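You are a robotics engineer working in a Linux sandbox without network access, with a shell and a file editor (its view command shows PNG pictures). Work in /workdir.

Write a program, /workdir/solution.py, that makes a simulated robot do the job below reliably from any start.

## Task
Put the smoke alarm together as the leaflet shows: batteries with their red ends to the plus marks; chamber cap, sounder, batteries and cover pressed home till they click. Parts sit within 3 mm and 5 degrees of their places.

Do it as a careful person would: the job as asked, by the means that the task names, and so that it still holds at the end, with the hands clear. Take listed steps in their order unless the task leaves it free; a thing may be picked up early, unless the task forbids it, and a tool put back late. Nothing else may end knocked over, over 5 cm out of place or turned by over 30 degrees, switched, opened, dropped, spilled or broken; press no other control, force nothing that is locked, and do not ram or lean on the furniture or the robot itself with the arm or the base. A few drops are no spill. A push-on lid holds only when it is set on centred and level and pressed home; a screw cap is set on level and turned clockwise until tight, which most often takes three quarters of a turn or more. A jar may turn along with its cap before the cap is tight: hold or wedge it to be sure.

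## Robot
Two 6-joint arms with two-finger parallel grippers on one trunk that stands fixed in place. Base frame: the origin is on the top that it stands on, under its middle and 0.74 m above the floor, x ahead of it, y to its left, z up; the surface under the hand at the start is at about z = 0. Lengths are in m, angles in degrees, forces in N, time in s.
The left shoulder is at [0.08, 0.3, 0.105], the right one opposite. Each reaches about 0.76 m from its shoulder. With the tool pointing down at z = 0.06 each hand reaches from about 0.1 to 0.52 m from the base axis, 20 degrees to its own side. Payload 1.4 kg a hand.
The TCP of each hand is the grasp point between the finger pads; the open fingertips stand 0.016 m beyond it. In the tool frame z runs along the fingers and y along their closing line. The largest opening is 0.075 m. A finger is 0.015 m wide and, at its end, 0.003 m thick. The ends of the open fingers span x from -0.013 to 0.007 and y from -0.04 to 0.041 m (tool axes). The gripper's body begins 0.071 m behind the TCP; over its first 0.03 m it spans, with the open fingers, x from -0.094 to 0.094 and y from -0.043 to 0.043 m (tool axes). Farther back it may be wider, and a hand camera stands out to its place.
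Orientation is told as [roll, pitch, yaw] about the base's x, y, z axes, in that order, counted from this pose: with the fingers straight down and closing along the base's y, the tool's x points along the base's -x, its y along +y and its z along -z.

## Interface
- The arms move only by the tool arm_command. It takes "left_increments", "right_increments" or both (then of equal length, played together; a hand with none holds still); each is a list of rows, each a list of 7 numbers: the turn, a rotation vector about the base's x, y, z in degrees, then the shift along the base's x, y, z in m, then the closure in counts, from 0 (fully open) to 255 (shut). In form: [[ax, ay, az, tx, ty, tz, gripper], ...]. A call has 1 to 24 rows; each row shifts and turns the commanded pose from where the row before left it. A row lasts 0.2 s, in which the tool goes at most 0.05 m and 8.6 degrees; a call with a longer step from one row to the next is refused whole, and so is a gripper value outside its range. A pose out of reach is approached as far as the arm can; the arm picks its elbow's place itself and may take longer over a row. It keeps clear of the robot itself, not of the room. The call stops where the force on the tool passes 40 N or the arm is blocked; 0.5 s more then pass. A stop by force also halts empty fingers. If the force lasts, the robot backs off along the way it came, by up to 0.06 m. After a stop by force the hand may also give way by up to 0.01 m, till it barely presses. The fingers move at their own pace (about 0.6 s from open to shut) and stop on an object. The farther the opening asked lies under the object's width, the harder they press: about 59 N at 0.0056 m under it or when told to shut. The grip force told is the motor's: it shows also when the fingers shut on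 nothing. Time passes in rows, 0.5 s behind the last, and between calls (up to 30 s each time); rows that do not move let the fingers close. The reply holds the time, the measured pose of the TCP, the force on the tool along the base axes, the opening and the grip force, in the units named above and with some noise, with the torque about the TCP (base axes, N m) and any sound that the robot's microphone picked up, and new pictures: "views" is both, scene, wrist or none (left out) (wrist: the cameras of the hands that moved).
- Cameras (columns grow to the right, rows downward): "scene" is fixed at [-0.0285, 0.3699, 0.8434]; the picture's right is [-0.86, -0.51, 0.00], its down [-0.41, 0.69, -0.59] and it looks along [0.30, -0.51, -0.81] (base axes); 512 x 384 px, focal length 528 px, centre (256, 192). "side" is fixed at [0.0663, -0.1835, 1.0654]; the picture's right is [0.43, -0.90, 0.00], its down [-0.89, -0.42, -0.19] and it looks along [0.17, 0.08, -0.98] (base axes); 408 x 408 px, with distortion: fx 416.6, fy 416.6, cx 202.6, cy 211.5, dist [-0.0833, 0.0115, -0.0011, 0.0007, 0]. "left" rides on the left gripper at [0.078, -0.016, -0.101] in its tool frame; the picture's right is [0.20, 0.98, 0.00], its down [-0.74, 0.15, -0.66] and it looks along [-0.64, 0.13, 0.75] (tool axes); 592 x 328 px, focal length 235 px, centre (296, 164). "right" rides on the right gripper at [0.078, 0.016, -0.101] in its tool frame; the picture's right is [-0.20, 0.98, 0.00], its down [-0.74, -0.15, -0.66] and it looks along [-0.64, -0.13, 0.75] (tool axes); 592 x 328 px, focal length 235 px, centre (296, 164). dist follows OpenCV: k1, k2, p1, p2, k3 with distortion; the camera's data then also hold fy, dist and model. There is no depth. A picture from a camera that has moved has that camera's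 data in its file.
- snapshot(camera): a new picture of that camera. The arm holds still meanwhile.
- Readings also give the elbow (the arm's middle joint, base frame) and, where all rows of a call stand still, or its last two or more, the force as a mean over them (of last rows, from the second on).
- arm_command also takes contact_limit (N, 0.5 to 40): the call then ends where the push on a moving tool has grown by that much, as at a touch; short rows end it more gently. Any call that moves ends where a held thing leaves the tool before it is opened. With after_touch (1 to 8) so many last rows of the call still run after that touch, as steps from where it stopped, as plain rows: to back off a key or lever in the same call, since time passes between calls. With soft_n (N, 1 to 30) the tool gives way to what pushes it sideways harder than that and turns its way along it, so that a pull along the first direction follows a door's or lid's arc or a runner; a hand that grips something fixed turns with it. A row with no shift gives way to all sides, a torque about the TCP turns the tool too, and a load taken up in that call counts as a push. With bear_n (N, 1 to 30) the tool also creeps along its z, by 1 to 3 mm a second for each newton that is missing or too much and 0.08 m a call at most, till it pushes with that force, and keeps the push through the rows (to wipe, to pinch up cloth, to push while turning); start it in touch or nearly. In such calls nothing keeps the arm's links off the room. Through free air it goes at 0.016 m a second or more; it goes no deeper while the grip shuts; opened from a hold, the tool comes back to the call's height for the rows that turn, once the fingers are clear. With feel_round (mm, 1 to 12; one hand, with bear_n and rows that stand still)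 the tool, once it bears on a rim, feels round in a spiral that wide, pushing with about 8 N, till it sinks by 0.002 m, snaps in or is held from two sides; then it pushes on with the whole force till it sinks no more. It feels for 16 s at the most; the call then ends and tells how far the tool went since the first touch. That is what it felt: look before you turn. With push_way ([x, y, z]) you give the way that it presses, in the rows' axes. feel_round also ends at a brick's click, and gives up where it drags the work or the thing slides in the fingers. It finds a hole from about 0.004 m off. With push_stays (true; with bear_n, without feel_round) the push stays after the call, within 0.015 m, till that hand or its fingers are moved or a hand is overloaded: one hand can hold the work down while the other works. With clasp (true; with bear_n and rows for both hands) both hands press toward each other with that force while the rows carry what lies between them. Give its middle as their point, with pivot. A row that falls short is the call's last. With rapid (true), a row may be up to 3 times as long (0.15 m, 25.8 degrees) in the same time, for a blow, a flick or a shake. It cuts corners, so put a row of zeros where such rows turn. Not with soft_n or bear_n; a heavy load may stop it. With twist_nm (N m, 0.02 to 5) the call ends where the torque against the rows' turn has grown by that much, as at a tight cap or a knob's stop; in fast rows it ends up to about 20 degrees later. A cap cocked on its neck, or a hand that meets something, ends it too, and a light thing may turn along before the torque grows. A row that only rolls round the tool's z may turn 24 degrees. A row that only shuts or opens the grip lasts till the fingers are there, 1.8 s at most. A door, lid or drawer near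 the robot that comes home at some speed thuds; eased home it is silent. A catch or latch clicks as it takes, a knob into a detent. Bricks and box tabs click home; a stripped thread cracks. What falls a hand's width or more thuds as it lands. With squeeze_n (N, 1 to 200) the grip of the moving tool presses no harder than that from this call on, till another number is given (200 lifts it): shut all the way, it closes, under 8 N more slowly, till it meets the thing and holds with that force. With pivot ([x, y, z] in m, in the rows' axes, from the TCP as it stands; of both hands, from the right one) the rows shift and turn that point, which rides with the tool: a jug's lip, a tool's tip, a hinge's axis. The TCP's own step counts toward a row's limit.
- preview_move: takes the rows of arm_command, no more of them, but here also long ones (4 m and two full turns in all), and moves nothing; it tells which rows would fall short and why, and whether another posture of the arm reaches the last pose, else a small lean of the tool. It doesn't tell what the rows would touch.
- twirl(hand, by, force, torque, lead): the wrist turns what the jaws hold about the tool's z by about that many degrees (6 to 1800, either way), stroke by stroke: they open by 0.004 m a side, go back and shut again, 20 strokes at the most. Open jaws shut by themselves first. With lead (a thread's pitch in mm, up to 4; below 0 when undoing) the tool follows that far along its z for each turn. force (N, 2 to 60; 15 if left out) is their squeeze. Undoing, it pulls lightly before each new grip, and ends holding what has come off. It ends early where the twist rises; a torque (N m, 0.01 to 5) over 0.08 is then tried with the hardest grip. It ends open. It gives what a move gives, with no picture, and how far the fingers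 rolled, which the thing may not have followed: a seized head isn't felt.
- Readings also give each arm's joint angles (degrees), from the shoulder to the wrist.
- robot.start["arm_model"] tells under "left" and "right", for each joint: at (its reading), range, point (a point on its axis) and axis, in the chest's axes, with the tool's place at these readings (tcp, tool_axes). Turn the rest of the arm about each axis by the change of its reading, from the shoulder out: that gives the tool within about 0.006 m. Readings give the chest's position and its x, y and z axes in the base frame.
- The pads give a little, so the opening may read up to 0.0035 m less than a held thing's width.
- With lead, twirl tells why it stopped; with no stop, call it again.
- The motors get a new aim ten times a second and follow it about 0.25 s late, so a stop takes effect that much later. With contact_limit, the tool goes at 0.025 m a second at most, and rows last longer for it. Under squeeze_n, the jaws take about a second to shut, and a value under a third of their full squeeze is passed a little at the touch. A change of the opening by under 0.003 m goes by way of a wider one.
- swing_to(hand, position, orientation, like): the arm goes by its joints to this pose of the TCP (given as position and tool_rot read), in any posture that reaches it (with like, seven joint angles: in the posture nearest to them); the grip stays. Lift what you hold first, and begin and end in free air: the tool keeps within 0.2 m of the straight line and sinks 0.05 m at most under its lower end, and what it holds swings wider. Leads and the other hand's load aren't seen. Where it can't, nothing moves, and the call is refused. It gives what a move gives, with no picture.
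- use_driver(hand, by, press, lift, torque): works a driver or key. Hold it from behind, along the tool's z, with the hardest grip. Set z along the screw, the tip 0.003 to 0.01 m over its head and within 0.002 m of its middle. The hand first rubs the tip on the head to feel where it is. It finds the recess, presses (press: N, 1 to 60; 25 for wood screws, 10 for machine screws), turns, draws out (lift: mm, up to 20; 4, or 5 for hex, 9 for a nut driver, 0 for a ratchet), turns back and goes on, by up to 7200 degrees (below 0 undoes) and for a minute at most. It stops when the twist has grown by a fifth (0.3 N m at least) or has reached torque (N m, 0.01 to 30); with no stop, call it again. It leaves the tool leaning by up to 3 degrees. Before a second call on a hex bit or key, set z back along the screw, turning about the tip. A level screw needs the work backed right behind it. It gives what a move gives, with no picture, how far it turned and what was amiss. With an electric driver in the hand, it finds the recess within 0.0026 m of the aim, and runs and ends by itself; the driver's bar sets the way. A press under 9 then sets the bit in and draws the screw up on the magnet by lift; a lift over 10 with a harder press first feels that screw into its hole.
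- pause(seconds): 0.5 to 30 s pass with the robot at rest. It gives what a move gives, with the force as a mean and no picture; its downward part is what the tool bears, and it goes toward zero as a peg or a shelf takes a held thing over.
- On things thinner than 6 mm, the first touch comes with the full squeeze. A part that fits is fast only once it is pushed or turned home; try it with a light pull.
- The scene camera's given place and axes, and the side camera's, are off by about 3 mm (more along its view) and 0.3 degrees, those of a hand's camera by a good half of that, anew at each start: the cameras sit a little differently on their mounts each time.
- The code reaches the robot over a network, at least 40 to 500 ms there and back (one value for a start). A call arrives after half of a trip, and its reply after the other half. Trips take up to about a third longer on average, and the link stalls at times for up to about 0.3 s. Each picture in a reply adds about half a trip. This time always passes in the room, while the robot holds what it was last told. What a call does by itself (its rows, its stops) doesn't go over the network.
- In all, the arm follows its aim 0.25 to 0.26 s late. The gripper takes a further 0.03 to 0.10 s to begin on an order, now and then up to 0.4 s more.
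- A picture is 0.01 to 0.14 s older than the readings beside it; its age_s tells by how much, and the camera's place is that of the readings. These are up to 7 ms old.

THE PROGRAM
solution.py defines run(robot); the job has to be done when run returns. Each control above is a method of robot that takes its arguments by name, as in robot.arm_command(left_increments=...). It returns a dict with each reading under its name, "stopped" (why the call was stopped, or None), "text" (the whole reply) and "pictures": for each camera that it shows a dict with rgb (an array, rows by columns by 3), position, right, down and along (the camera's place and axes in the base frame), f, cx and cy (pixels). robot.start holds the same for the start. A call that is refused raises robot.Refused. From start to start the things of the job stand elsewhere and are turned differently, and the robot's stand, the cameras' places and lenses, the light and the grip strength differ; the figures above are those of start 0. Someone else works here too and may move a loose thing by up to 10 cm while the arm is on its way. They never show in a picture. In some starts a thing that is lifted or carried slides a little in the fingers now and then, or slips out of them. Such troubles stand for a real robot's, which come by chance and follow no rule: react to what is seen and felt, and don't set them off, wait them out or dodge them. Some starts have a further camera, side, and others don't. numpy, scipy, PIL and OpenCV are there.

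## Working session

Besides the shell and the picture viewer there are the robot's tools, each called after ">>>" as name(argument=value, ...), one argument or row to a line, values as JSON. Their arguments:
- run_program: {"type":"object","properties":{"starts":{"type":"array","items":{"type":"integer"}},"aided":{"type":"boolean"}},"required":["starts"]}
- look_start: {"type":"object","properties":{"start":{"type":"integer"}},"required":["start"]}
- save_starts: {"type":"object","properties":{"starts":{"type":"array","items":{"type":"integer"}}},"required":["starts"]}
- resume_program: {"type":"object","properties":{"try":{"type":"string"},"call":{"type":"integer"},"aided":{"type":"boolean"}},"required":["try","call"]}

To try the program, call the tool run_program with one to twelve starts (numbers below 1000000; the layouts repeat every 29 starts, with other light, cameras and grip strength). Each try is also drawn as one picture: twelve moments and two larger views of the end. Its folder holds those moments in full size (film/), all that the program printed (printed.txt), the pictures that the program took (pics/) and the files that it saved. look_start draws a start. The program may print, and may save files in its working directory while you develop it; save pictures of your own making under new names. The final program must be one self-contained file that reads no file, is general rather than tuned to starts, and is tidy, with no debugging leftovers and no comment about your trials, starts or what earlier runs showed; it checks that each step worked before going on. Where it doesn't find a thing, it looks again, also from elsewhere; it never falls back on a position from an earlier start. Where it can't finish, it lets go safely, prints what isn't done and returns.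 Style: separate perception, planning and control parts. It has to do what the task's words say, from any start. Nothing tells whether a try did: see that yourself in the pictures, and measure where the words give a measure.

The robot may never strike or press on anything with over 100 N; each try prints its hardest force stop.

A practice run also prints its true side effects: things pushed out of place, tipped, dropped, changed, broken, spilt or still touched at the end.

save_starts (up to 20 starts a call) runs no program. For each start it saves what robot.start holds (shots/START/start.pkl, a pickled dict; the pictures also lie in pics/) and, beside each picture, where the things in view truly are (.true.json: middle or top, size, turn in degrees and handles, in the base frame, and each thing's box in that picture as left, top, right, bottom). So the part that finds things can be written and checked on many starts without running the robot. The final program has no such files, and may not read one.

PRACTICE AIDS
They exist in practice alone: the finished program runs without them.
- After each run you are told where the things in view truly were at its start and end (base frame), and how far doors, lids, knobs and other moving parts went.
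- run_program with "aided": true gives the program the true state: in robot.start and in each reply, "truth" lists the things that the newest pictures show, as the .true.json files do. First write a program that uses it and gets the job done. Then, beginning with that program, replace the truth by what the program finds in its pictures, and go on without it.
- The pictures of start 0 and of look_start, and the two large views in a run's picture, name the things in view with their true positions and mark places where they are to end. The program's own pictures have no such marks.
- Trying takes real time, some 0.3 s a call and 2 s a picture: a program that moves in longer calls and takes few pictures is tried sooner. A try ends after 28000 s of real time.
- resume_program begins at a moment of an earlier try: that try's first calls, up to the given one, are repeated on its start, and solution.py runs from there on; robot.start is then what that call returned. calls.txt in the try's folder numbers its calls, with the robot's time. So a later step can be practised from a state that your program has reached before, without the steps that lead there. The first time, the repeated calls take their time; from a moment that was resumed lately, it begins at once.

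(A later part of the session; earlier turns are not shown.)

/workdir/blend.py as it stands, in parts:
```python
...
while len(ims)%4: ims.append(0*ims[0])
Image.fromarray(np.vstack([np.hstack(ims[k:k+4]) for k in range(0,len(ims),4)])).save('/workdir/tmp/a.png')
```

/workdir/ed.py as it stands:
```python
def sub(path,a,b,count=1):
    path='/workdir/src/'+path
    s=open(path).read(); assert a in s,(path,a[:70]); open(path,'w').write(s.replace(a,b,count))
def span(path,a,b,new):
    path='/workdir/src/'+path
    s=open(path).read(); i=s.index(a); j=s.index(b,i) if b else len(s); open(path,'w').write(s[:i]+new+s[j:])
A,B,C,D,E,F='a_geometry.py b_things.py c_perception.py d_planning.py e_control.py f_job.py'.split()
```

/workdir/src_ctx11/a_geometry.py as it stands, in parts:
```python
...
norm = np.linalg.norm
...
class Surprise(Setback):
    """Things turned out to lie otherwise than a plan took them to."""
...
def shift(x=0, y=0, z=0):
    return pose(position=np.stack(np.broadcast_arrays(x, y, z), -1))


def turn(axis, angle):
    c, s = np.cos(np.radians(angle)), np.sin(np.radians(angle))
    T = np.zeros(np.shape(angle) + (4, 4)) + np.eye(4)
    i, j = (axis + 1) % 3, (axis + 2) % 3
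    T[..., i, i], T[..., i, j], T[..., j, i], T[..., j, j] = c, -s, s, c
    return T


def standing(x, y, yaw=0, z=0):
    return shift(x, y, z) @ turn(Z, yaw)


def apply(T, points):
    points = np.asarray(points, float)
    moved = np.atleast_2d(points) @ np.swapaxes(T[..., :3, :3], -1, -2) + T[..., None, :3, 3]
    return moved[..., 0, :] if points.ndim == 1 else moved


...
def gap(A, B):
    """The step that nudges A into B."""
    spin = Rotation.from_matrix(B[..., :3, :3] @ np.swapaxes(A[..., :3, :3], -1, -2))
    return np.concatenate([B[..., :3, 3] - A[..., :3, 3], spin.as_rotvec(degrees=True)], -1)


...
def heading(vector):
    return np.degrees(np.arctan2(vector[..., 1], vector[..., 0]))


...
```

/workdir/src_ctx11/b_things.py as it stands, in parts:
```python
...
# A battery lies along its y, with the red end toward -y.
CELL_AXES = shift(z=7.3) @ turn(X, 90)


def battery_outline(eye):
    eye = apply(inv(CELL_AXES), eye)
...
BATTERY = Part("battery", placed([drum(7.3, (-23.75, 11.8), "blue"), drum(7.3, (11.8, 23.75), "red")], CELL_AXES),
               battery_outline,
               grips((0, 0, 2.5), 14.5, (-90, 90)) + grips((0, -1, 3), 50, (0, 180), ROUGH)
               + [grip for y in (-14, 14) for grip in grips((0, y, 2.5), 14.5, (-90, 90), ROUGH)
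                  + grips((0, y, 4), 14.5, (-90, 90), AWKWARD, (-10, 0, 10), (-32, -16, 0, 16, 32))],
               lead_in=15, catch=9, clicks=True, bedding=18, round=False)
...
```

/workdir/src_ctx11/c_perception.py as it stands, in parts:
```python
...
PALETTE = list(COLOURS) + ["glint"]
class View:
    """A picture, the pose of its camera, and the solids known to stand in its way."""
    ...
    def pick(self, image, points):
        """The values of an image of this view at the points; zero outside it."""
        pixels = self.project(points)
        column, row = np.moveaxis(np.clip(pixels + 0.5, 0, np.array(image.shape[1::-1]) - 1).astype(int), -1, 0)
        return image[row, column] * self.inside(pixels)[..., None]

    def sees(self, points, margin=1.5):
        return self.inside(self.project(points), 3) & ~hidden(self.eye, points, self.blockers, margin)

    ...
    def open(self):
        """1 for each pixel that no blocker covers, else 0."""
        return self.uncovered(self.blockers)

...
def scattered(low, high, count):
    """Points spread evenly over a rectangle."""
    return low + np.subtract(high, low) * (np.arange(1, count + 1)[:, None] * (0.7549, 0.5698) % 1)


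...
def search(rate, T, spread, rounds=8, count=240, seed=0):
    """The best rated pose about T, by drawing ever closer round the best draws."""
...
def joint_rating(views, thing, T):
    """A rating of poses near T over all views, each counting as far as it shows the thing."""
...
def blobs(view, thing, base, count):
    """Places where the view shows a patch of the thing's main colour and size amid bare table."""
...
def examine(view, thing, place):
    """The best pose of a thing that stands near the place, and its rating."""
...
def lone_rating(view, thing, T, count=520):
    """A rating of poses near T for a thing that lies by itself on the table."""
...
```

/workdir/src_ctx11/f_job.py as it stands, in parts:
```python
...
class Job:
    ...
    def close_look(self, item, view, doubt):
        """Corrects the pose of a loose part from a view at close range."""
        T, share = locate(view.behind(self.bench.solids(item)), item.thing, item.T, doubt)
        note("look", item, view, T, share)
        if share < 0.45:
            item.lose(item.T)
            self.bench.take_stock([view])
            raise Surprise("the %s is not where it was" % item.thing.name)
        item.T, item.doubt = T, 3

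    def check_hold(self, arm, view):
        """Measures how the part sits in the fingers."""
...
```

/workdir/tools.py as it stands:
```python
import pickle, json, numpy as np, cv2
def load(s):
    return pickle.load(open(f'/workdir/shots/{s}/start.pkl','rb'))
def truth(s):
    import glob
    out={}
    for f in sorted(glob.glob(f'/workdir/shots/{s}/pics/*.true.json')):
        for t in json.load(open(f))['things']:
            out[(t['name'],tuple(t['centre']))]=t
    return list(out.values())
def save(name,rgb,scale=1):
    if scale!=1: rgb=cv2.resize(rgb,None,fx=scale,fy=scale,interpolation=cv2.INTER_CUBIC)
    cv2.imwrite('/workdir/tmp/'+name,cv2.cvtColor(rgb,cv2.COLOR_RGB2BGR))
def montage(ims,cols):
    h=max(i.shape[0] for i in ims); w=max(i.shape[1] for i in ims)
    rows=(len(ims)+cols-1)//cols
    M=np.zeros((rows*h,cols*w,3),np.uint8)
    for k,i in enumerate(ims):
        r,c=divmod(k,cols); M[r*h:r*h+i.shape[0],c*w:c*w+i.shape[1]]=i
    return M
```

View /workdir/tmp/c.png

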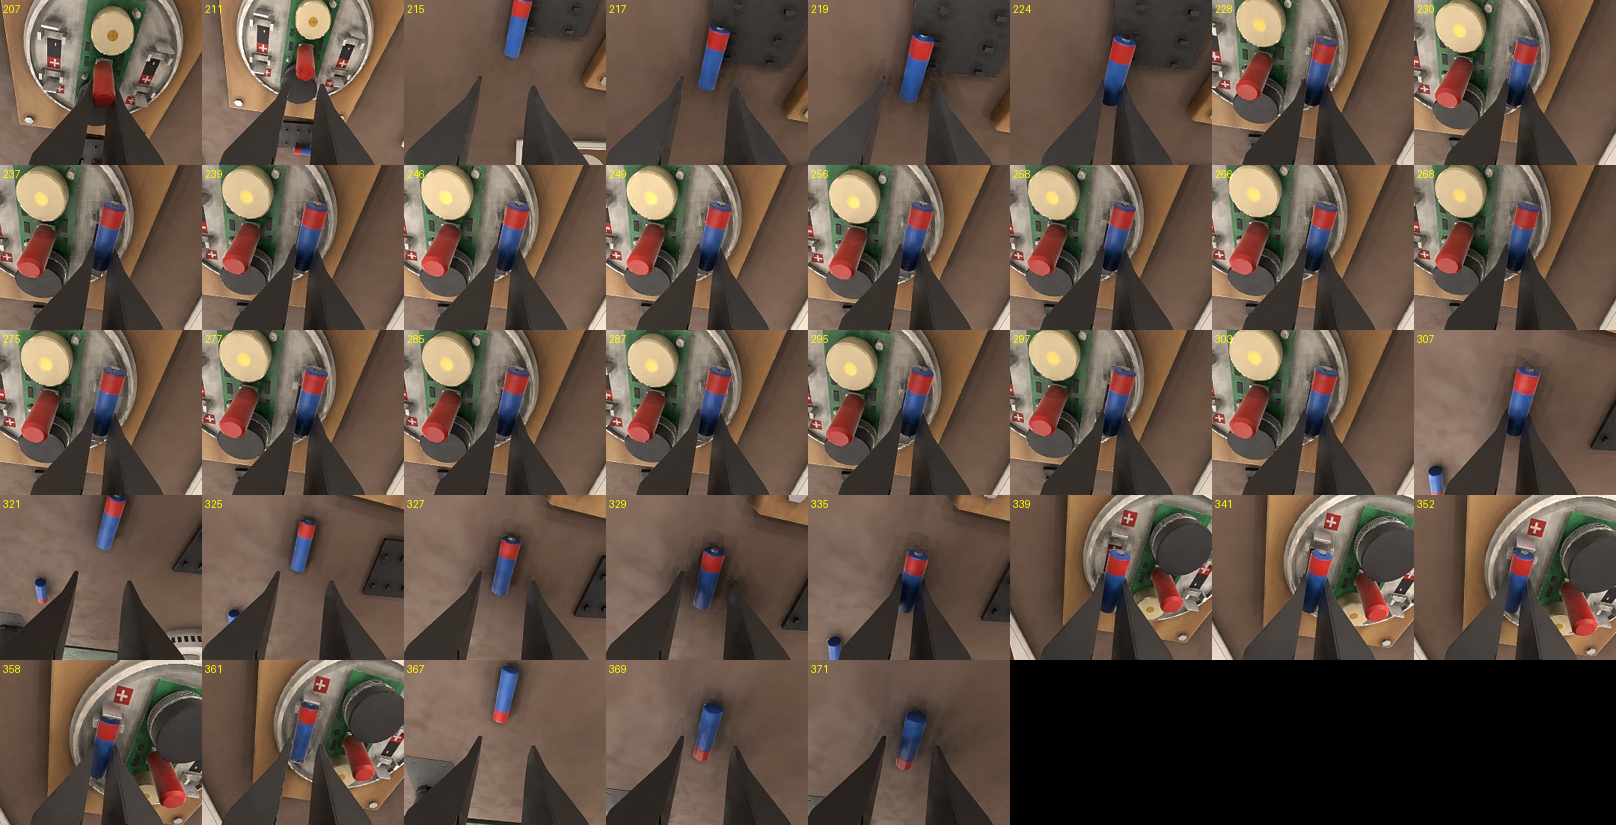

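```bash
cd /workdir && cat src/c_perception.py
```

```text
from b_things import *  # BUILD-DROP


# =============================================================================
# Perception
# =============================================================================

# Colours as log red/green, log blue/green and log brightness, taken relative to the
# table's: the middle and the spread of each.
COLOURS = {
    "table": ((0, 0, -0.1), (0.04, 0.04, 0.35)),
    "wood": ((0.11, -0.3, 0.15), (0.06, 0.12, 0.35)),
    "white": ((-0.16, 0.08, 0.72), (0.05, 0.05, 0.25)),
    "cream": ((-0.08, -0.14, 0.45), (0.045, 0.08, 0.4)),
    "dark": ((-0.16, 0.1, -0.65), (0.055, 0.055, 0.5)),
    "green": ((-0.7, -0.28, -0.1), (0.25, 0.15, 0.4)),
    "blue": ((-0.5, 0.6, 0), (0.22, 0.2, 0.45)),
    "red": ((0.85, 0.02, -0.3), (0.35, 0.17, 0.55)),
}
TABLE_TINT = np.array([0.2, -0.14, 4.5])
PALETTE = list(COLOURS) + ["glint"]


class View:
    """A picture, the pose of its camera, and the solids known to stand in its way."""

    def __init__(self, picture, T=None, blockers=()):
        self.picture, self.rgb = picture, np.asarray(picture["rgb"], np.float32)
        self.focal = np.array([picture["f"], picture.get("fy", picture["f"])])
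        self.centre = np.array([picture["cx"], picture["cy"]]) - 0.5
        self.distortion = picture.get("dist")
        if T is None:
            axes = np.c_[picture["right"], picture["down"], picture["along"]]
            T = pose(Rotation.from_matrix(axes).as_matrix(), 1000 * np.array(picture["position"]))
        self.T, self.blockers = T, list(blockers)

    @property
    def eye(self):
        return self.T[:3, 3]

    def project(self, points):
        local = apply(inv(self.T), points)
        flat = np.where(local[..., 2:] > 10, local[..., :2] / np.maximum(local[..., 2:], 10), 5.0)
        if self.distortion is not None:
            k1, k2, p1, p2, k3 = self.distortion
            x, y, r2 = flat[..., :1], flat[..., 1:], np.minimum((flat ** 2).sum(-1, keepdims=True), 2)
            flat = (flat * (1 + r2 * (k1 + r2 * (k2 + r2 * k3)) + 2 * (p1 * y + p2 * x)) + r2 * (p2, p1))
        return flat * self.focal + self.centre

    def rays(self, pixels):
        flat = (np.asarray(pixels, float) - self.centre) / self.focal
        if self.distortion is not None:
            flat = cv2.undistortPoints(flat[:, None], np.eye(3), np.array(self.distortion, float))[:, 0]
        return np.c_[flat, np.ones(len(flat))] @ self.T[:3, :3].T

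    def behind(self, solids):
        """The same view with more in its way."""
        return View(self.picture, self.T, self.blockers + list(solids))

    def seen_from(self, T):
        """The same view, with the camera and what is in its way moved to where it truly was."""
        return View(self.picture, T, placed(self.blockers, T @ inv(self.T)))

    def doubt(self, point):
        """How far off a place on the table may be when it is told from this view."""
        return 2 + 0.008 * norm(self.eye - point) ** 2 / self.eye[Z]

    def inside(self, pixels, border=0):
        return ((pixels >= border) & (pixels < np.array(self.rgb.shape[1::-1]) - 1 - border)).all(-1)

    def pick(self, image, points):
        """The values of an image of this view at the points; zero outside it."""
        pixels = self.project(points)
        column, row = np.moveaxis(np.clip(pixels + 0.5, 0, np.array(image.shape[1::-1]) - 1).astype(int), -1, 0)
        return image[row, column] * self.inside(pixels)[..., None]

    def sees(self, points, margin=1.5):
        return self.inside(self.project(points), 3) & ~hidden(self.eye, points, self.blockers, margin)

    def tints(self):
        r, g, b = np.log(self.rgb + 6).transpose(2, 0, 1)
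        return np.dstack([r - g, b - g, (r + g + b) / 3])

    @cached_property
    def table_tint(self):
        """The tint of the table: the one that, with the wood and the greys that go with it, accounts for most of the picture."""
        tints = self.tints()[::6, ::6].reshape(-1, 3)

        def likeness(middles, spread):
            return np.exp(-(((tints - middles[..., None, :]) / spread) ** 2).sum(-1))

        casts = np.mgrid[-0.24:0.25:0.04, -0.24:0.25:0.04, 0.1:1].reshape(3, -1).T
        table, wood, grey = (likeness(TABLE_TINT + casts + COLOURS[name][0], (0.05, 0.06, depth)).mean(1) ** 0.5
                             for name, depth in (("table", 0.5), ("wood", 0.5), ("white", 9)))
        mode = TABLE_TINT + casts[np.argmax((table + 0.7 * wood + 0.7 * grey) * np.exp(-2 * norm(casts, axis=1) ** 2))]
        for _ in range(5):
            weights = likeness(mode, (0.05, 0.05, 0.3)) * likeness(TABLE_TINT, (9, 9, 0.6))
            mode = (weights @ tints + mode) / (weights.sum() + 1)
        return mode

    @cached_property
    def balanced(self):
        """The picture without its camera's colour cast."""
        red, blue, _ = TABLE_TINT - self.table_tint
        return self.rgb * np.exp([red, 0, blue], dtype=np.float32)

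    @cached_property
    def colours(self):
        """For each pixel, the chance of each colour of the palette; a glint is a thin light line."""
        tints = self.tints() - self.table_tint.astype(np.float32)
        odds = np.dstack([(1 + (((tints - middle) / spread) ** 2).sum(-1) / 4) ** -4
                          for middle, spread in np.array(list(COLOURS.values()), np.float32)])
        chances = odds / (odds.sum(-1, keepdims=True) + 1e-3)
        ridges = cv2.morphologyEx(cv2.GaussianBlur(tints[..., 2] + tints[..., 1], None, 0.6), cv2.MORPH_TOPHAT, np.ones((13, 13)))
        return np.dstack([chances, np.clip(ridges / 0.3 - 0.3, 0, 1) * (1 - chances[..., 0])])

    @cached_property
    def open(self):
        """1 for each pixel that no blocker covers, else 0."""
        return self.uncovered(self.blockers)

    def uncovered(self, solids):
        mask = np.ones(self.rgb.shape[:2], np.uint8)
        for solid in solids:
            corners = apply(inv(self.T), solid.corners)
            ahead, behind = corners[corners[:, Z] > 20], corners[corners[:, Z] <= 20, None]
            cuts = behind + (ahead - behind) * (20 - behind[..., Z:]) / (ahead - behind)[..., Z:]
            if len(ahead):
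                pixels = self.project(apply(self.T, np.vstack([ahead, *cuts])))
                cv2.fillConvexPoly(mask, cv2.convexHull(pixels.round().astype(np.int32)), 0)
        return mask.astype(np.float32)


def scattered(low, high, count):
    """Points spread evenly over a rectangle."""
    return low + np.subtract(high, low) * (np.arange(1, count + 1)[:, None] * (0.7549, 0.5698) % 1)


def patches(view, thing, T, count):
    """Points of the thing that show a known colour and points just outside its silhouette.

    Returns them in the thing's frame with a weight for each colour of the palette; the
    weighted chances of those colours add up to 1 where the thing shows perfectly.
    """
    back = inv(T)
    eye = apply(back, view.eye)
    pixel = norm(eye) / view.focal[0]
    rim = pixel + max(0.16 * thing.radius, 5.0, 3 * pixel)
    pixels = view.project(apply(T, thing.corners))
    rays = view.rays(scattered(pixels.min(0) - 1.2 * rim / pixel, pixels.max(0) + 1.2 * rim / pixel, count))
    ends = eye + 4 * norm(eye) * rays @ back[:3, :3].T
    depths, blur, fringe = (np.array([solid.entry(eye, ends, margin) for solid in thing.solids]) for margin in (0, pixel, rim))
    depth, shown = depths.min(0), np.array([str(solid.colour) for solid in thing.solids])[depths.argmin(0)]
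    hit = np.isfinite(depth)
    around = np.isfinite(fringe.min(0)) & ~np.isfinite(blur.min(0))
    level = (thing.corners.mean(0) - eye) @ (ends - eye).T / ((ends - eye) ** 2).sum(1)
    points = eye + (ends - eye) * np.where(hit, depth, level)[:, None]
    weights = np.zeros((len(points), len(PALETTE)), np.float32)
    for colour in set(shown[hit]) & set(PALETTE):
        mine = hit & (shown == colour)
        weights[mine, PALETTE.index(colour)] = mine.sum() ** -0.5
    weights /= max(weights.sum(), 1e-6)
    weights[around] = -weights.sum(0) / max(around.sum(), 1)
    used = weights.any(1)
    return points[used], weights[used]


class Matcher:
    """Rates how well the colours of a view agree with a thing near a given pose.

    With a lone weight, that much of the rating asks for bare table all round the thing.
    """

    def __init__(self, view, thing, T, lone=0.0, count=520):
        self.view = view
        self.points, weights = patches(view, thing, T, count)
        self.shares = np.c_[np.maximum(weights, 0).sum(1), np.maximum(-weights, 0).sum(1)]
        weights[:, 0] += lone * self.shares[:, 1]
        used = np.flatnonzero(weights.any(0))
        self.weights, self.lone = weights[:, used], lone
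        self.image = np.dstack([view.colours[..., used] * view.open[..., None], view.open])

    def rating(self, poses):
        """The rating of each pose, and the share of the thing that is in sight there."""
        values = self.view.pick(self.image, apply(poses, self.points))
        agreement = np.einsum("...pc,pc->...p", values[..., :-1], self.weights) @ (self.shares > 0)
        seen = values[..., -1] @ self.shares
        return (agreement / np.maximum(seen, 0.2)).sum(-1) - self.lone, seen.min(-1)


def search(rate, T, spread, rounds=8, count=240, seed=0):
    """The best rated pose about T, by drawing ever closer round the best draws."""
    random = np.random.default_rng(seed)
    middle, scatter = np.zeros(6), np.diag(np.square(spread, dtype=float))
    for turn_number in range(rounds):
        steps = random.multivariate_normal(middle, scatter, count * (4 if turn_number == 0 else 1))
        merit = rate(nudged(T, steps)) - 0.004 * ((steps / np.maximum(spread, 1e-6)) ** 2).sum(1)
        best = steps[np.argsort(-merit)[:count // 10]]
        middle, scatter = best.mean(0), 0.25 * scatter + np.cov(best.T)
    T = nudged(T, middle)
    return T, float(rate(T))


def find_edges(view, outline, reach):
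    """For samples of edges in the view's frame: the normals and the pixels where the edges are."""
    pixels = view.project(outline[:, :3])
    along = view.project(outline[:, :3] + 0.1 * outline[:, 3:6]) - pixels
    along /= norm(along, axis=1, keepdims=True) + 1e-9
    normals = along[:, ::-1] * (-1, 1)
    across = view.project(outline[:, :3] + 0.1 * outline[:, 6:9]) - pixels
    normals *= np.where((across * normals).sum(1) < 0, -1, 1)[:, None]
    half = max(3, int(reach))
    offsets = np.arange(-4 * reach - half - 1, 4 * reach + half + 1.01) / 4
    profile = 0
    for aside in (-1, 0, 1):
        grid = ((pixels + aside * along)[:, None] + offsets[:, None] * normals[:, None]).astype(np.float32)
        profile = profile + cv2.remap(view.balanced, grid, None, cv2.INTER_CUBIC, borderMode=cv2.BORDER_REPLICATE) / 3
    rise, offsets, change = profile[:, 2 * half:] - profile[:, :-2 * half], offsets[half:-half], outline[:, 9:]
    strength = np.where(change.any(1)[:, None], np.einsum("nsc,nc->ns", rise, change), norm(rise, axis=2) / 1.7)
    peak = (strength * np.exp(-0.5 * (offsets / reach) ** 2))[:, 1:-1].argmax(1) + 1
    before, top, after = (strength[np.arange(len(peak)), peak + k] for k in (-1, 0, 1))
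    offset = offsets[peak] + 0.25 * np.clip((before - after) / (2 * (before - 2 * top + after) - 1e-6), -1, 1)
    found = (top > 4) & (np.abs(offset) < reach - 0.3)
    return found, normals, pixels + offset[:, None] * normals


def visible_outline(view, thing, T):
    eye = apply(inv(T), view.eye)
    outline = thing.outline(eye)
    return outline[~hidden(eye, outline[:, :3], thing.solids, -0.6) & view.sees(apply(T, outline[:, :3]))]


def fit(views, thing, guess, spread, reaches=(6, 4, 2.5, 2), start=None, axes=np.eye(3)):
    """The pose that lays the thing's outline on the edges in the views, and the share that it meets.

    The spread tells how far the pose may lie from the guess, along and about the axes.
    """
    T, share = guess if start is None else start, 0.0
    stiffness = np.kron(np.eye(2), axes) / np.square(spread) @ np.kron(np.eye(2), axes.T)
    probes = np.vstack([np.zeros(6), 0.01 * np.eye(6)])
    for reach in reaches:
        matches, total = [], 0
        for view in views:
            outline = visible_outline(view, thing, T)
            if len(outline):
                found, normals, pixels = find_edges(view, moved(outline, T), reach)
                matches.append((view, outline[found, :3], normals[found], pixels[found]))
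                total += len(outline)
        if total < 12:
            return T, 0.0
        for _ in range(5):
            misses = np.hstack([((view.project(apply(nudged(T, probes), points)) - pixels) * normals).sum(-1)
                                for view, points, normals, pixels in matches])
            slopes = (misses[1:] - misses[0]) / 0.01
            weighted = slopes / (1 + (5 * misses[0] / reach) ** 2) / (0.3 * reach) ** 2
            T = nudged(T, -np.linalg.solve(weighted @ slopes.T + stiffness,
                                           weighted @ misses[0] + stiffness @ gap(guess, T)))
        share = (np.abs(misses[0]) < 0.7).sum() / total
    return T, share


def sight(view, thing, T, doubt):
    """The camera's pose as told by a fixed thing at T in its picture, or None."""
    spread = np.array([1, 1, 1, 0.4, 0.4, 0.4]) * doubt
    seen, share = fit([view], thing, T, spread, (8, 5, 3, 2, 2))
    for seed in range(3):
        if share < 0.75:
            start, _ = search(joint_rating([view], thing, T), T, doubt * np.array([1, 1, 0.6, 0.15, 0.15, 0.2]), seed=seed)
            seen, share = max((seen, share), fit([view], thing, T, spread, (14, 10, 7, 5, 3, 2, 2), start),
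                              key=lambda result: result[1])
    return T @ inv(seen) @ view.T if share > 0.65 else None


def joint_rating(views, thing, T):
    """A rating of poses near T over all views, each counting as far as it shows the thing."""
    matchers = [Matcher(view, thing, T) for view in views]

    def rate(poses):
        ratings, shares = np.moveaxis([matcher.rating(poses) for matcher in matchers], 1, 0)
        return (ratings * shares).sum(0) / np.maximum(shares.sum(0), 0.7)

    return rate


def print_rating(views):
    """A rating of poses of the leaflet: how well its light and dark fields go with the brightness seen."""
    points = np.vstack([scattered((x0, y0), (x1, y1), 24) for x0, x1, y0, y1, _ in PRINT])
    points = np.maximum(apply(SHEET, np.c_[points, np.zeros(len(points))]), (-999, -999, 0))
    shades = np.repeat([field[-1] for field in PRINT], 24)
    maps = [np.dstack([np.clip(view.tints()[..., 2] - view.table_tint[2], -0.1, 1), view.open]) for view in views]

    def rate(poses):
        total, in_sight = 0, 0
        for view, levels in zip(views, maps):
            light, seen = np.moveaxis(view.pick(levels, apply(poses, points)), -1, 0)
            count = seen.sum(-1, keepdims=True) + 1e-6
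            a, b = (seen * (each - (seen * each).sum(-1, keepdims=True) / count) for each in (light, shades))
            total += (a * b).sum(-1) / np.sqrt(((a * a).sum(-1) + 0.5) * ((b * b).sum(-1) + 20)) * seen.mean(-1)
            in_sight += seen.mean(-1)
        return total / np.maximum(in_sight, 0.5)

    return rate


def sweep(rate, frame, xs, ys, yaws):
    """The best rated pose among those standing on a grid in the frame."""
    x, y, yaw = (axis.ravel() for axis in np.meshgrid(xs, ys, yaws))
    poses = frame @ standing(x, y, yaw)
    return poses[np.argmax(np.concatenate([rate(batch) for batch in np.array_split(poses, len(poses) // 1000 + 1)]))]


def guess_base(views):
    """The pose on the table at which the colours of the views suit the base best."""
    ray = views[0].T[:3, Z]
    middle = np.clip((views[0].eye - ray * views[0].eye[Z] / min(ray[Z], -0.3))[:2], (200, -350), (450, 350))
    T = sweep(joint_rating(views, BASE, standing(*middle)), np.eye(4),
              np.arange(120, 521, 20), np.arange(-440, 441, 20), np.arange(-75, 91, 15))
    return search(joint_rating(views, BASE, T), T, (15, 15, 0, 0, 0, 6), 6, 100)[0]


def find_base(views):
    """The pose of the base as views of one fixed camera show it, or None."""
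    guess = guess_base(views)
    T, share = best_fit(fit(views, BASE, guess, (12, 12, 0.01, 0.01, 0.01, 5), (5, 3, 2, 2), guess @ turn(Z, yaw))
                        for yaw in (0, -4, 4, -8, 8))
    return T if share > 0.45 else None


def glimpse_base(view):
    """The rough pose of the base as the camera of an uncalibrated hand shows it, or None."""
    for guess in guess_base([view]) @ turn(Z, np.array([0, -20, 20, -40, 40])):
        camera = sight(view, BASE, guess, 25)
        if camera is not None and view.seen_from(camera).sees(apply(guess, ring_points(BAY_X, RIM, 12))).mean() > 0.3:
            return upright(view.T @ inv(camera) @ guess)


def find_leaflet(views, base):
    rate = print_rating(views)
    T = sweep(rate, base, np.arange(200, 361, 10), np.arange(-240, 241, 12), np.arange(-24, 25, 4))
    T, rating = search(rate, T, (10, 10, 0, 0, 0, 4), 6, 100)
    return fit(views, LEAFLET, T, (4, 4, 0.01, 0.01, 0.01, 2), (4, 3, 2))[0] if rating > 0.6 else None


def blobs(view, thing, base, count):
    """Places where the view shows a patch of the thing's main colour and size amid bare table."""
    colour, size, height, _ = HALLMARKS[thing]
    x, y = np.mgrid[-380:421:4, -600:601:4]
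    places = apply(base, np.dstack([x, y, np.full(x.shape, height)]))
    chances = np.dstack([view.colours[..., PALETTE.index(colour)], 1 - view.colours[..., 0]])
    levels = view.pick(chances * view.open[..., None], places)
    inner, outer = (cv2.GaussianBlur(levels, None, width * size) for width in (0.15, 0.45))
    response = (inner[..., 0] - outer[..., 0]) * (1 - outer[..., 1]) ** 2
    peaks = (response == cv2.dilate(response, np.ones((size // 2 + 3,) * 2))) & (response > 0.02)
    return places[peaks][np.argsort(-response[peaks])[:count], :2]


def examine(view, thing, place):
    """The best pose of a thing that stands near the place, and its rating."""
    size, trials = HALLMARKS[thing][1], []
    steps = np.linspace(-0.8, 0.8, 9 if thing.round else 7) * size
    for yaw in [0] if thing.round else range(0, 360, 60):
        rate = lone_rating(view, thing, standing(*place, yaw), 200)
        T = sweep(rate, standing(*place, yaw), steps, steps, [0] if thing.round else (-20, 0, 20))
        trials.append((rate(T), T))
    T = max(trials, key=lambda trial: trial[0])[1]
    return search(lone_rating(view, thing, T), T, (0.2 * size, 0.2 * size, 0, 0, 0, 10 * (not thing.round)), 4, 40)


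def lone_rating(view, thing, T, count=520):
    """A rating of poses near T for a thing that lies by itself on the table."""
    matcher = Matcher(view, thing, T, 0.6, count)

    def rate(poses):
        rating, seen = matcher.rating(poses)
        return rating - np.maximum(0.7 - seen, 0)

    return rate


def find_things(view, base, wanted):
    """Those of the wanted things that a view shows, each with its pose and rating.

    What has been found is masked in the view for the things that follow.
    """
    found = []
    for thing in filter(wanted.count, HALLMARKS):
        trials = [examine(view, thing, place) for place in blobs(view, thing, base, 10 if thing is SCREEN else 4)]
        for T, rating in sorted(trials, key=lambda trial: -trial[1]):
            kept = [U for other, U, _ in found if other is thing]
            if rating > HALLMARKS[thing][3] and len(kept) < wanted.count(thing) and all(distance(T, U) > 28 for U in kept):
                found.append((thing, T, rating))
                view.open = view.open * cv2.erode(view.uncovered(placed(thing.solids, T)), np.ones((3, 3)))
    return found


def best_fit(fits):
    return max(fits, key=lambda result: result[1])


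def refit(view, thing, calm, spread, axes, least=0.7, gain=0.12):
    """A fit that may stray by the spread from a calm one, if that is clearly better; else the calm one."""
    T, share = calm
    if share + gain > 1:
        return calm
    steps = np.random.default_rng(0).normal(size=(10, 6)) * spread @ np.kron(np.eye(2), axes.T)
    loose = best_fit(fit([view], thing, T, spread, (8, 5, 3, 2, 2), nudged(T, 0.7 * step), axes) for step in steps)
    return loose if loose[1] > max(share + gain, least) else calm


def locate(view, part, T, doubt):
    """The pose of a part that stands near T, and the share of its outline that the view bears out.

    While the doubt is great, the share is zero where the colours are not the part's, as with a battery the other way round.
    """
    start, depths, spin = T, (0,), 0.01 if part.round else doubt
    if doubt > 2:
        start, _ = search(joint_rating([view], part, T), T, (doubt, doubt, 0.3 * doubt, 0, 0, 0.5 * spin))
        depths = (0, -5, 5, -10, 10)
    spread = (doubt + 2, doubt + 2, min(doubt, 6) + 1, 0.5, 0.5, spin)
    ray = (start[:3, 3] - view.eye) / norm(start[:3, 3] - view.eye)
    calm = best_fit(fit([view], part, T, spread, (5, 3, 2, 2), shift(*ray * depth) @ start) for depth in depths)
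    T, share = refit(view, part, calm, (3, 3, 3, 7, 0.3, 2), T[:3, :3]) if part is BATTERY else calm
    return T, share * (doubt < 5 or joint_rating([view], part, T)(T) > 0.38)


def locate_held(view, part, T):
    """The same for a part in the fingers, with the view and the poses in the tool's frame.

    A slide across the line of sight shows plainly; one along it takes much better proof.
    """
    spin = 0.01 if part.round else 1.5
    calm = fit([view], part.in_hand, T, (1.5, 1.5, 0.5, 0.3, 1, spin))
    across = refit(view, part.in_hand, calm, (4, 1, 0.5, 0.3, 1.5, spin), turn(Y, -33)[:3, :3])
    return refit(view, part.in_hand, across, (4, 1, 4, 0.3, 7, spin), np.eye(3), 0.85, 0.25)


def locate_seated(view, part, seat):
    """The same for a part that has been let go at its seat."""
    spread, reaches = ((0.7, 0.7, 1.5, 0.5, 0.5, 0.1), (4, 3, 2)) if part is SCREEN else ((2, 2, 2, 1, 1, 1), (6, 4, 2.5, 2))
    return fit([view], part.in_place, seat, spread, reaches)
```

```bash
cd /workdir && grep -n "class Item" -A135 src/d_planning.py; cat dv.py
```

```text
12:class Item:
13-    """A loose thing and what is known of it.
14-
15-    T is its pose, or None while that is unknown; doubt tells how far off that may be, and
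16-    trust how well the pictures bear it out. Misses are places where it was sought in vain,
17-    failures are postures in which it could not be taken up or put in.
18-    """
19-
20-    def __init__(self, thing):
21-        self.thing, self.T, self.trust, self.doubt = thing, None, 0.0, np.inf
22-        self.fitted, self.misses, self.failures = False, [], []
23-
24-    def lose(self, last_pose):
25-        self.T, self.trust = None, 0.0
26-        self.misses.append(last_pose)
27-
28-    def seen(self, T, trust, doubt):
29-        if self.T is not None and self.thing.round:
30-            T = standing(*T[:2, 3], heading(self.T[:3, X]), T[Z, 3])
31-        self.T, self.trust, self.doubt = T, trust, doubt
32-
33-
34-class Bench:
35-    """What is known of the room."""
36-
37-    def __init__(self, arms):
38-        self.arms, self.base, self.leaflet = arms, None, None
39-        self.items = [Item(part) for part, _, _ in STEPS] + [Item(BATTERY_REST)]
40-
41-    def take_stock(self, views):
42-        """Brings the leaflet and the loose items up to date with new views."""
43-        views = [view.behind(ROBOT_FEET + placed(self.assembly().solids, self.base)) for view in views]
44-        if self.leaflet is None:
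45-            self.leaflet = find_leaflet(views, self.base)
46-        else:
47-            near = [view for view in views if view.doubt(apply(self.leaflet, SHEET[:3, 3])) < 9]
48-            T, share = fit(near, LEAFLET, self.leaflet, (5, 5, 0.01, 0.01, 0.01, 1.5), (8, 5, 3, 2))
49-            self.leaflet = T if share > 0.7 else self.leaflet
50-        for view in views:
51-            self.match_up(view.behind([self.easel()]))
52-
53-    def match_up(self, view):
54-        """Pairs the things that a view shows with the loose items, moving those that were believed elsewhere."""
55-        loose = [item for item in self.items if not item.fitted and all(item is not arm.item for arm in self.arms)]
56-        due = [item for item in loose if item.T is not None and view.sees(apply(item.T, item.thing.corners)).mean() > 0.8]
57-        strays = []
58-        for thing, T, rating in find_things(view, self.base, [item.thing for item in loose]):
59-            doubt = view.doubt(T[:3, 3])
60-            near = [item for item in loose if item.thing is thing and item.T is not None
61-                    and distance(item.T, T) < 12 + doubt + item.doubt]
62-            if near:
63-                item = min(near, key=lambda item: distance(item.T, T))
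64-                loose.remove(item)
65-                item.seen(T if doubt < item.doubt + 2 else item.T, max(rating, item.trust), min(doubt, item.doubt))
66-            else:
67-                strays.append((thing, T, rating, doubt))
68-        for item in set(due) & set(loose):
69-            item.trust -= 0.3
70-        for thing, T, rating, doubt in strays:
71-            item = min((item for item in loose if item.thing is thing), key=lambda item: item.trust)
72-            if rating > item.trust and (doubt < 7 or all(distance(T, miss) > 20 for miss in item.misses)):
73-                loose.remove(item)
74-                item.seen(T, rating, doubt)
75-
76-    def fitted(self):
77-        return [item for item in self.items if item.fitted]
78-
79-    def assembly(self):
80-        """The base with all that has been fitted to it, as one thing."""
81-        members = [(BASE, np.eye(4))] + [(item.thing, inv(self.base) @ item.T) for item in self.fitted()]
82-        return Thing("alarm", [solid for thing, T in members for solid in placed(thing.solids, T)],
83-                     lambda eye: np.vstack([moved(thing.outline(apply(inv(T), eye)), T)
84-                                            for thing, T in members if thing in (BASE, CIRCUIT)]))
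85-
86-    def seat(self, host, place):
87-        return next((item.T for item in self.fitted() if item.thing is host), self.base) @ shift(*place)
88-
89-    def easel(self):
90-        """The leaflet's easel, or all the room that it may take up while it has not been seen."""
91-        return ANY_EASEL.at(self.base) if self.leaflet is None else LEAFLET.solids[0].at(self.leaflet)
92-
93-    def solids(self, without=None):
94-        """The base and all items."""
95-        return placed(BASE.solids, self.base) + [solid for item in self.items if item is not without and item.T is not None
96-                                                 for solid in placed(item.thing.solids, item.T)]
97-
98-    def clearance(self, arm, joints, opening=None, load=None, without=None):
99-        """The gap between an arm and everything else, with the other arm parked, for each row of joint angles."""
100-        opening = arm.opening if opening is None else opening
101-        centres, radii, links = arm.balls(joints, opening, load)
102-        gaps = centres[..., Z] - radii + np.where(radii < 12, 10, 0)
103-        for solid, margin in zip(placed(WALLS, self.base) + [self.easel()], (0, np.where(links < 2, -20, 0), 10)):
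104-            gaps = np.minimum(gaps, solid.clearance(centres) - radii - margin)
105-        gaps, hand, big = np.minimum(gaps.min(-1), 2 * arm.body_room(joints, opening, load) - 3), links >= 2, radii > 11
106-        low, high = centres[..., hand, :].reshape(-1, 3).min(0) - 90, centres[..., hand, :].reshape(-1, 3).max(0) + 90
107-        for solids, balls in ((ROBOT_FEET, ~big), (self.solids(without), hand)):
108-            for solid in solids:
109-                if (solid.corners.max(0) > low).all() and (solid.corners.min(0) < high).all():
110-                    gaps = np.minimum(gaps, (solid.clearance(centres[..., balls, :]) - radii[balls]).min(-1))
111-        other = next(other for other in self.arms if other is not arm)
112-        theirs, sizes, _ = other.balls(other.home, OPENING, NO_LOAD)
113-        apart = norm(centres[..., radii > 9, None, :] - theirs[sizes > 9], axis=-1) - radii[radii > 9, None] - sizes[sizes > 9]
114-        return np.minimum(gaps, apart.min((-1, -2)) - 20)
115-
116-
117-def load_balls(part, T):
118-    """Balls that cover the underside of a part at T, and points all over the rest of it."""
119-    grid = np.mgrid[-72:73:18, -72:73:18].reshape(2, -1).T
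120-    inner = np.c_[grid, np.ones(len(grid))]
121-    inner = inner[np.min([solid.clearance(inner) for solid in part.solids], 0) < 0]
122-    hull = part.corners[ConvexHull(part.corners).vertices]
123-    points = np.vstack([hull[hull[:, Z] < 3], hull[hull[:, Z] >= 3][::3]])
124-    return np.vstack([np.c_[apply(T, inner + (0, 0, 9.5)), np.full(len(inner), 10.5)],
125-                      np.c_[apply(T, points), np.zeros(len(points))]])
126-
127-
128-def between(start, end, step=2.5):
129-    count = int(np.abs((end - start) * (1, 1, 1, 0.7, 0.7, 0.35)).max() / step) + 1
130-    return start + (end - start) * np.linspace(0, 1, count + 1)[:, None]
131-
132-
133-def through(waypoints):
134-    return np.vstack([between(a, b, 0.5) for a, b in zip(waypoints, waypoints[1:])])
135-
136-
137-def leaning(arm, tools, most=30):
138-    """Joint angles for tool poses, each leaning outward as little as brings it within reach."""
139-    tools = np.asarray(tools)
140-    across = turn(Z, heading(apply(tools, -np.array(TCP_OFFSET)) - shoulder(arm.side)))[..., :3, Y]
141-    joints = arm.solve(tools)
142-    for lean in range(3, most + 1, 3):
143-        short = joint_room(joints, slice(1, 4)) <= 4
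144-        if short.any():
145-            joints = np.where(short[..., None], arm.solve(nudged(tools, np.concatenate([0 * across, -lean * across], -1))), joints)
146-    return joints
147-
"dev helpers"
import sys;sys.path.insert(0,'/workdir/src');sys.path.insert(0,'/workdir')
import pickle,json,time,glob
from c_perception import *
from tools import *
np.set_printoptions(precision=2,suppress=True,linewidth=200)
def readq(d,h):
    T=pose(Rotation.from_euler('xyz',d[h+'_tool_rot'],degrees=True).as_matrix()@DOWN[:3,:3],1000*np.array(d[h+'_position']))
    return inverse(SIDES[h],T)
def overlay(view,items,s=3,box=None,pad=20,gamma=.75):
    im=cv2.resize((255*(view.rgb/255)**gamma).astype(np.uint8),None,fx=s,fy=s,interpolation=cv2.INTER_CUBIC);U=[]
    for th,T in items:
        o=visible_outline(view,th,T)
        if not len(o): continue
        uv=view.project(apply(T,o[:,:3]));U.append(uv)
        f,n,px=find_edges(view,moved(o,T),2);ok=f&(np.abs(((px-uv)*n).sum(1))<.7)
        for p,k in zip((uv+.5)*s-.5,ok): cv2.circle(im,(int(p[0]*16),int(p[1]*16)),16,(0,255,255) if k else (255,0,255),-1,cv2.LINE_AA,4)
    if box=='auto' and U:
        u=U[0];box=np.r_[np.maximum(u.min(0)-pad,0),u.max(0)+pad].astype(int)
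    if box is not None and not isinstance(box,str): im=im[box[1]*s:box[3]*s,box[0]*s:box[2]*s]
    return im
NAMES={'circuit board':CIRCUIT,'insect screen':SCREEN,'chamber cap':CAP,'sounder':SOUNDER,'red test plunger':PLUNGER,'blue battery':BATTERY,'alarm cover':COVER}
def tpose(t):
    c=1000*np.array(t['centre']);return standing(c[0],c[1],t['yaw']+90,max(0,c[2]-500*t['size'][2]) if c[2]-500*t['size'][2]>2 else 0)
def tboard(tr):
    r=[t for t in tr if t['name']=='battery rest'][0]
    return standing(1000*r['centre'][0],1000*r['centre'][1],r['yaw']+90)@shift(56,185)
def bundle(groups,make,par,free,reaches=(4,3,2,2,2,2),sig=3.):
    """groups: list of dict(views,T,T0,spread,[arg]); make(par,arg)->Thing"""
    par=dict(par);p0=dict(par);probes=np.vstack([np.zeros(6),0.01*np.eye(6)])
    for reach in reaches:
        H=np.eye(len(free))/sig**2;g=np.array([par[k]-p0[k] for k in free])/sig**2;R=[]
        ths={}
        def mk(k,arg):
            if (k,arg) not in ths:
                p=dict(par)
                if k: p[k]+=.01
                ths[k,arg]=make(p,arg)
            return ths[k,arg]
        for G in groups:
            th=mk(None,G.get('arg'));G['T'],G['share']=fit(G['views'],th,G['T0'],G['spread'],(reach,),G['T']);T=G['T']
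            A=[];B=[];r=[]
            for v in G['views']:
                eye=apply(inv(T),v.eye);o=th.outline(eye);vis=~hidden(eye,o[:,:3],th.solids,-.6)&v.sees(apply(T,o[:,:3]))
                if not vis.any(): continue
                f,n,px=find_edges(v,moved(o,T),reach);f&=vis
                res=lambda TT,oo:((v.project(apply(TT,oo[f,:3]))-px[f])*n[f]).sum(-1)
                m=res(nudged(T,probes),o);r.append(m[0]);B.append((m[1:]-m[0])/.01)
                a=[]
                for k in free:
                    oo=mk(k,G.get('arg')).outline(eye);a.append((res(T,oo)-m[0])/.01 if len(oo)==len(o) else 0*m[0])
                A.append(np.array(a))
            if not r: continue
            A,B,r=np.hstack(A),np.hstack(B),np.hstack(r);w=1/(1+(5*r/reach)**2)/(.3*reach)**2;R.append(r)
            S=np.diag(1/np.square(G['spread']));K=inv((B*w)@B.T+S);AB=(A*w)@B.T
            H+=(A*w)@A.T-AB@K@AB.T;g+=(A*w)@r-AB@K@((B*w)@r+S@gap(G['T0'],T))
        d=-np.linalg.solve(H,g)
        for k,x in zip(free,d): par[k]+=x
        print(reach,'med',np.median(np.abs(np.hstack(R))).round(3),'share',np.mean([G['share'] for G in groups]).round(2))
    print(', '.join(f'{k}={par[k]:.2f}({s:.2f})' for k,s in zip(free,np.sqrt(np.diag(inv(H))))))
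    return par
```

```bash
cd /workdir && cat > s1.py <<'EOF'
from dv import *
from PIL import Image
def load(f):
    p=json.load(open(f[:-4]+'.json'));p['rgb']=np.array(Image.open(f).convert('RGB'));return View(p)
base=standing(320,210,0)
out=[]
for n in ('211','215','217','219'):
    v=load(f'runs/044_start383/pics/{n}_left.png')
    print(n,v.eye,v.table_tint)
    for pl in blobs(v,BATTERY,base,4):
        T,r=examine(v,BATTERY,pl);print('   ',pl,T[:2,3],round(heading(T[:3,0])),round(r,2))
    c=v.colours
    m=np.dstack([c[...,PALETTE.index('red')],c[...,PALETTE.index('dark')]*.5,c[...,PALETTE.index('blue')]])*255
    out.append(np.hstack([v.rgb,m]).astype(np.uint8))
Image.fromarray(np.vstack(out)).save('tmp/a.png')
EOF
python3 s1.py
```

```text
211 [304.2 281.2 209. ] [ 0.2  -0.14  4.74]
    [148. -54.] [144.22 -73.51] -4 0.67
    [360.  -6.] [361.92  -2.67] -97 0.27
215 [302.9  -3.3 176.7] [ 0.22 -0.17  4.55]
    [384.   6.] [380.34   7.92] 89 0.35
217 [296.2  -7.  142.5] [ 0.22 -0.17  4.52]
    [384.   6.] [382.28   8.27] 91 0.29
219 [297.2  -6.1 126.1] [ 0.21 -0.16  4.6 ]
    [384.   6.] [368.48   8.66] -90 0.43
```

View /workdir/tmp/a.png

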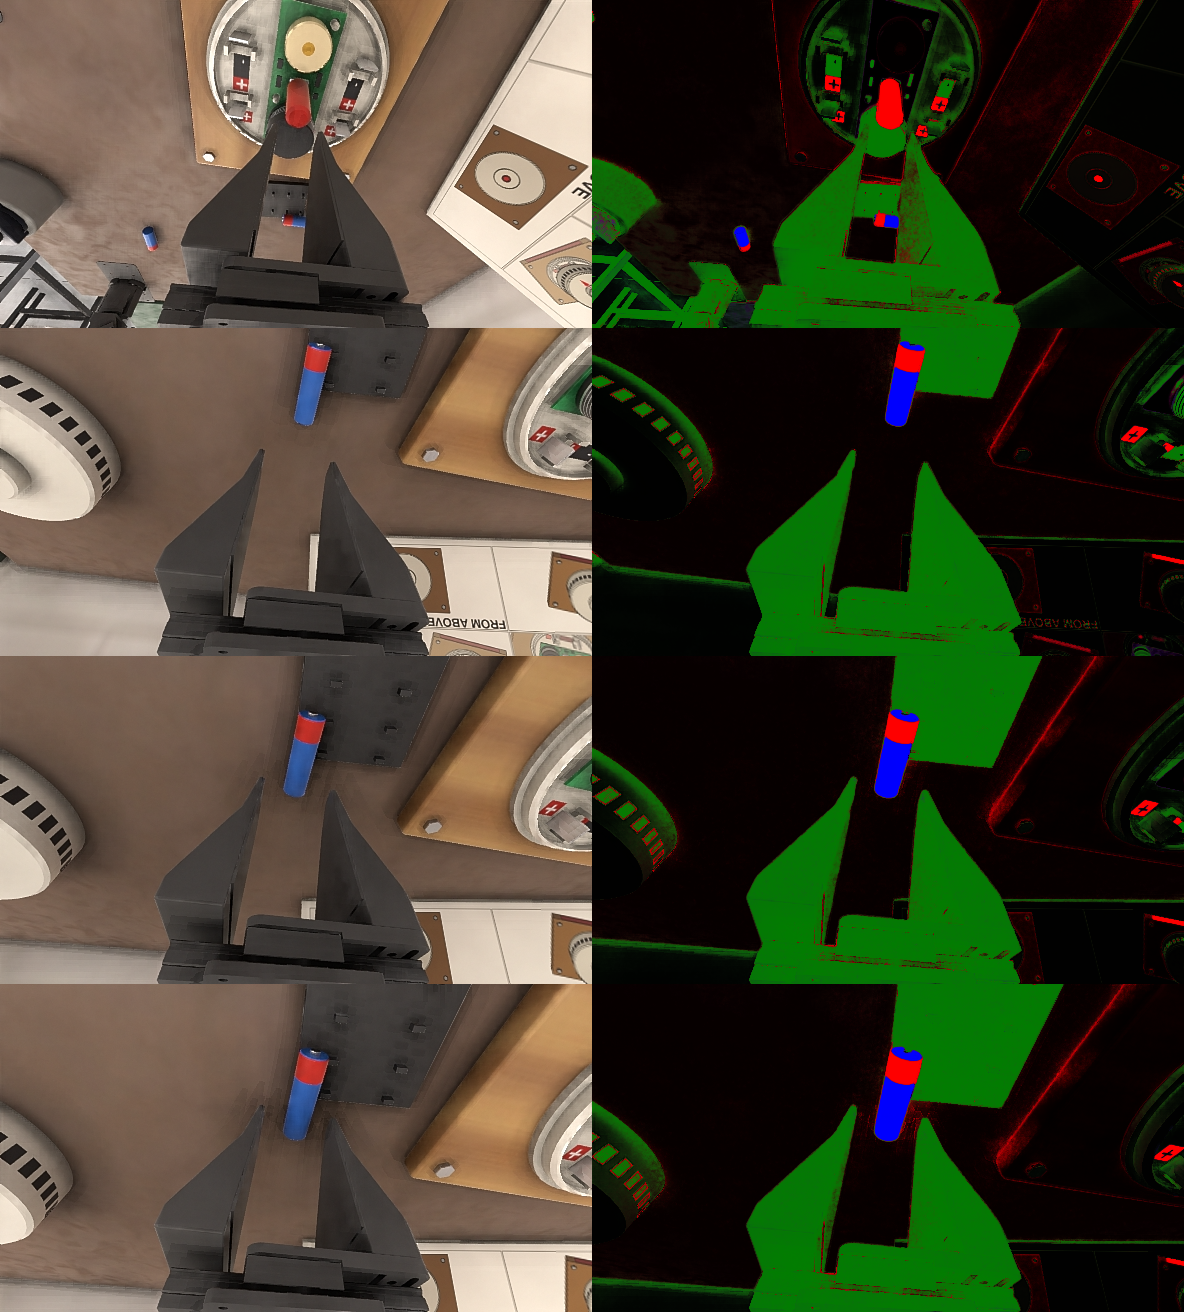

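```bash
cd /workdir && python3 - <<'EOF'
from ed import *
sub(B,'''CELL_AXES = shift(z=7.3) @ turn(X, 90)
''','''CELL_AXES = shift(z=7.3) @ turn(X, 90)
# Turned by this, it has its blue length where it was and its red end on the other side.
END_FOR_END = shift(y=11.95) @ turn(Z, 180)
''')
sub(C,'''def examine(view, thing, place):
''','''def right_way_round(view, thing, T):
    """The pose of a thing; that of a battery is turned end for end if its red band shows on the other side."""
    if thing is not BATTERY:
        return T
    poses = np.array([T, T @ END_FOR_END])
    bands = apply(poses, np.c_[scattered((-4, -25), (4, -12), 40), np.full(40, 13)])
    seen = np.array([view.sees(band) for band in bands])
    here, there = (view.pick(view.colours, bands)[..., PALETTE.index("red")] * seen).mean(1)
    return poses[int(seen[0].mean() > 0.6 and there > here + 0.25)]


def examine(view, thing, place):
''')
sub(C,'''    return search(lone_rating(view, thing, T), T, (0.2 * size, 0.2 * size, 0, 0, 0, 10 * (not thing.round)), 4, 40)
''','''    T, rating = search(lone_rating(view, thing, T), T, (0.2 * size, 0.2 * size, 0, 0, 0, 10 * (not thing.round)), 4, 40)
    return right_way_round(view, thing, T), rating
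''')
sub(C,'''    return T, share * (doubt < 5 or joint_rating([view], part, T)(T) > 0.38)
''','''    T = right_way_round(view, part, T)
    return T, share * (doubt < 5 or joint_rating([view], part, T)(T) > 0.38)
''')
sub(F,'''        item.T, item.doubt = T, 3

''','''        before, item.T, item.doubt = item.T, T, 3
        if norm(gap(before, T)[3:]) > 90:
            raise Surprise("the %s lies the other way round" % item.thing.name)

''')
EOF
python3 s1.py; grep -n "class Solid" -A32 src/a_geometry.py; grep -n "^def gap" -A10 src/a_geometry.py; cat lv.py | head -30; ls runs/*/log.pkl | wc -l
```

```text
211 [304.2 281.2 209. ] [ 0.2  -0.14  4.74]
    [148. -54.] [144.22 -73.51] -4 0.67
    [360.  -6.] [361.92  -2.67] -97 0.27
215 [302.9  -3.3 176.7] [ 0.22 -0.17  4.55]
    [384.   6.] [368.39   8.13] -91 0.35
217 [296.2  -7.  142.5] [ 0.22 -0.17  4.52]
    [384.   6.] [370.33   8.15] -89 0.29
219 [297.2  -6.1 126.1] [ 0.21 -0.16  4.6 ]
    [384.   6.] [368.48   8.66] -90 0.43
95:class Solid:
96-    """A convex body with a colour."""
97-
98-    def __init__(self, corners, colour=None, planes=None):
99-        self.corners, self.colour = np.asarray(corners, float), colour
100-        if planes is None:
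101-            planes = np.unique(ConvexHull(self.corners).equations.round(5), axis=0)
102-        self.planes = planes
103-
104-    def at(self, T):
105-        return Solid(apply(T, self.corners), self.colour, self.planes @ inv(T))
106-
107-    def clearance(self, points):
108-        """How far the points lie outside; never more than the true distance."""
109-        return (points @ self.planes[:, :3].T + self.planes[:, 3]).max(-1)
110-
111-    def entry(self, eye, points, margin=0.0):
112-        """The share of the way from the eye to each point at which the body begins, or inf."""
113-        start = self.planes[:, :3] @ eye + self.planes[:, 3] - margin
114-        slope = (points - eye) @ self.planes[:, :3].T + 1e-9
115-        crossing = -start / slope
116-        enter = np.where(slope < 0, crossing, 0).max(-1)
117-        leave = np.where(slope > 0, crossing, np.inf).min(-1)
118-        return np.where(enter < leave, np.maximum(enter, 0), np.inf)
119-
120-
121-def block(xs, ys, zs, colour=None):
122-    return Solid([(x, y, z) for x in xs for y in ys for z in zs], colour)
123-
124-
125-def ring_points(radius, z, count, x=0.0, y=0.0):
126-    a = (np.arange(count) + 0.5) * 2 * np.pi / count
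127-    return np.c_[x + radius * np.cos(a), y + radius * np.sin(a), np.full(count, z)]
72:def gap(A, B):
73-    """The step that nudges A into B."""
74-    spin = Rotation.from_matrix(B[..., :3, :3] @ np.swapaxes(A[..., :3, :3], -1, -2))
75-    return np.concatenate([B[..., :3, 3] - A[..., :3, 3], spin.as_rotvec(degrees=True)], -1)
76-
77-
78-def distance(A, B):
79-    return norm((A - B)[:3, 3])
80-
81-
82-def heading(vector):
from dv import *
def views(run):
    L=pickle.load(open(f'/workdir/runs/{run}/log.pkl','rb'))
    for l in L: l['v']=View(l['pic'],l['C'],[Solid(c,None,p) for c,p in l['blockers']])
    return L
TH={t.name:t for t in NAMES.values()}
def crop(l,box=(200,60,420,260),s=3,ov=True):
    it=[]
    if ov and l['tag'] in('look','hold'): it=[(TH[l['name']],l['T'])]
    return overlay(l['v'],it,s,box)
136
```

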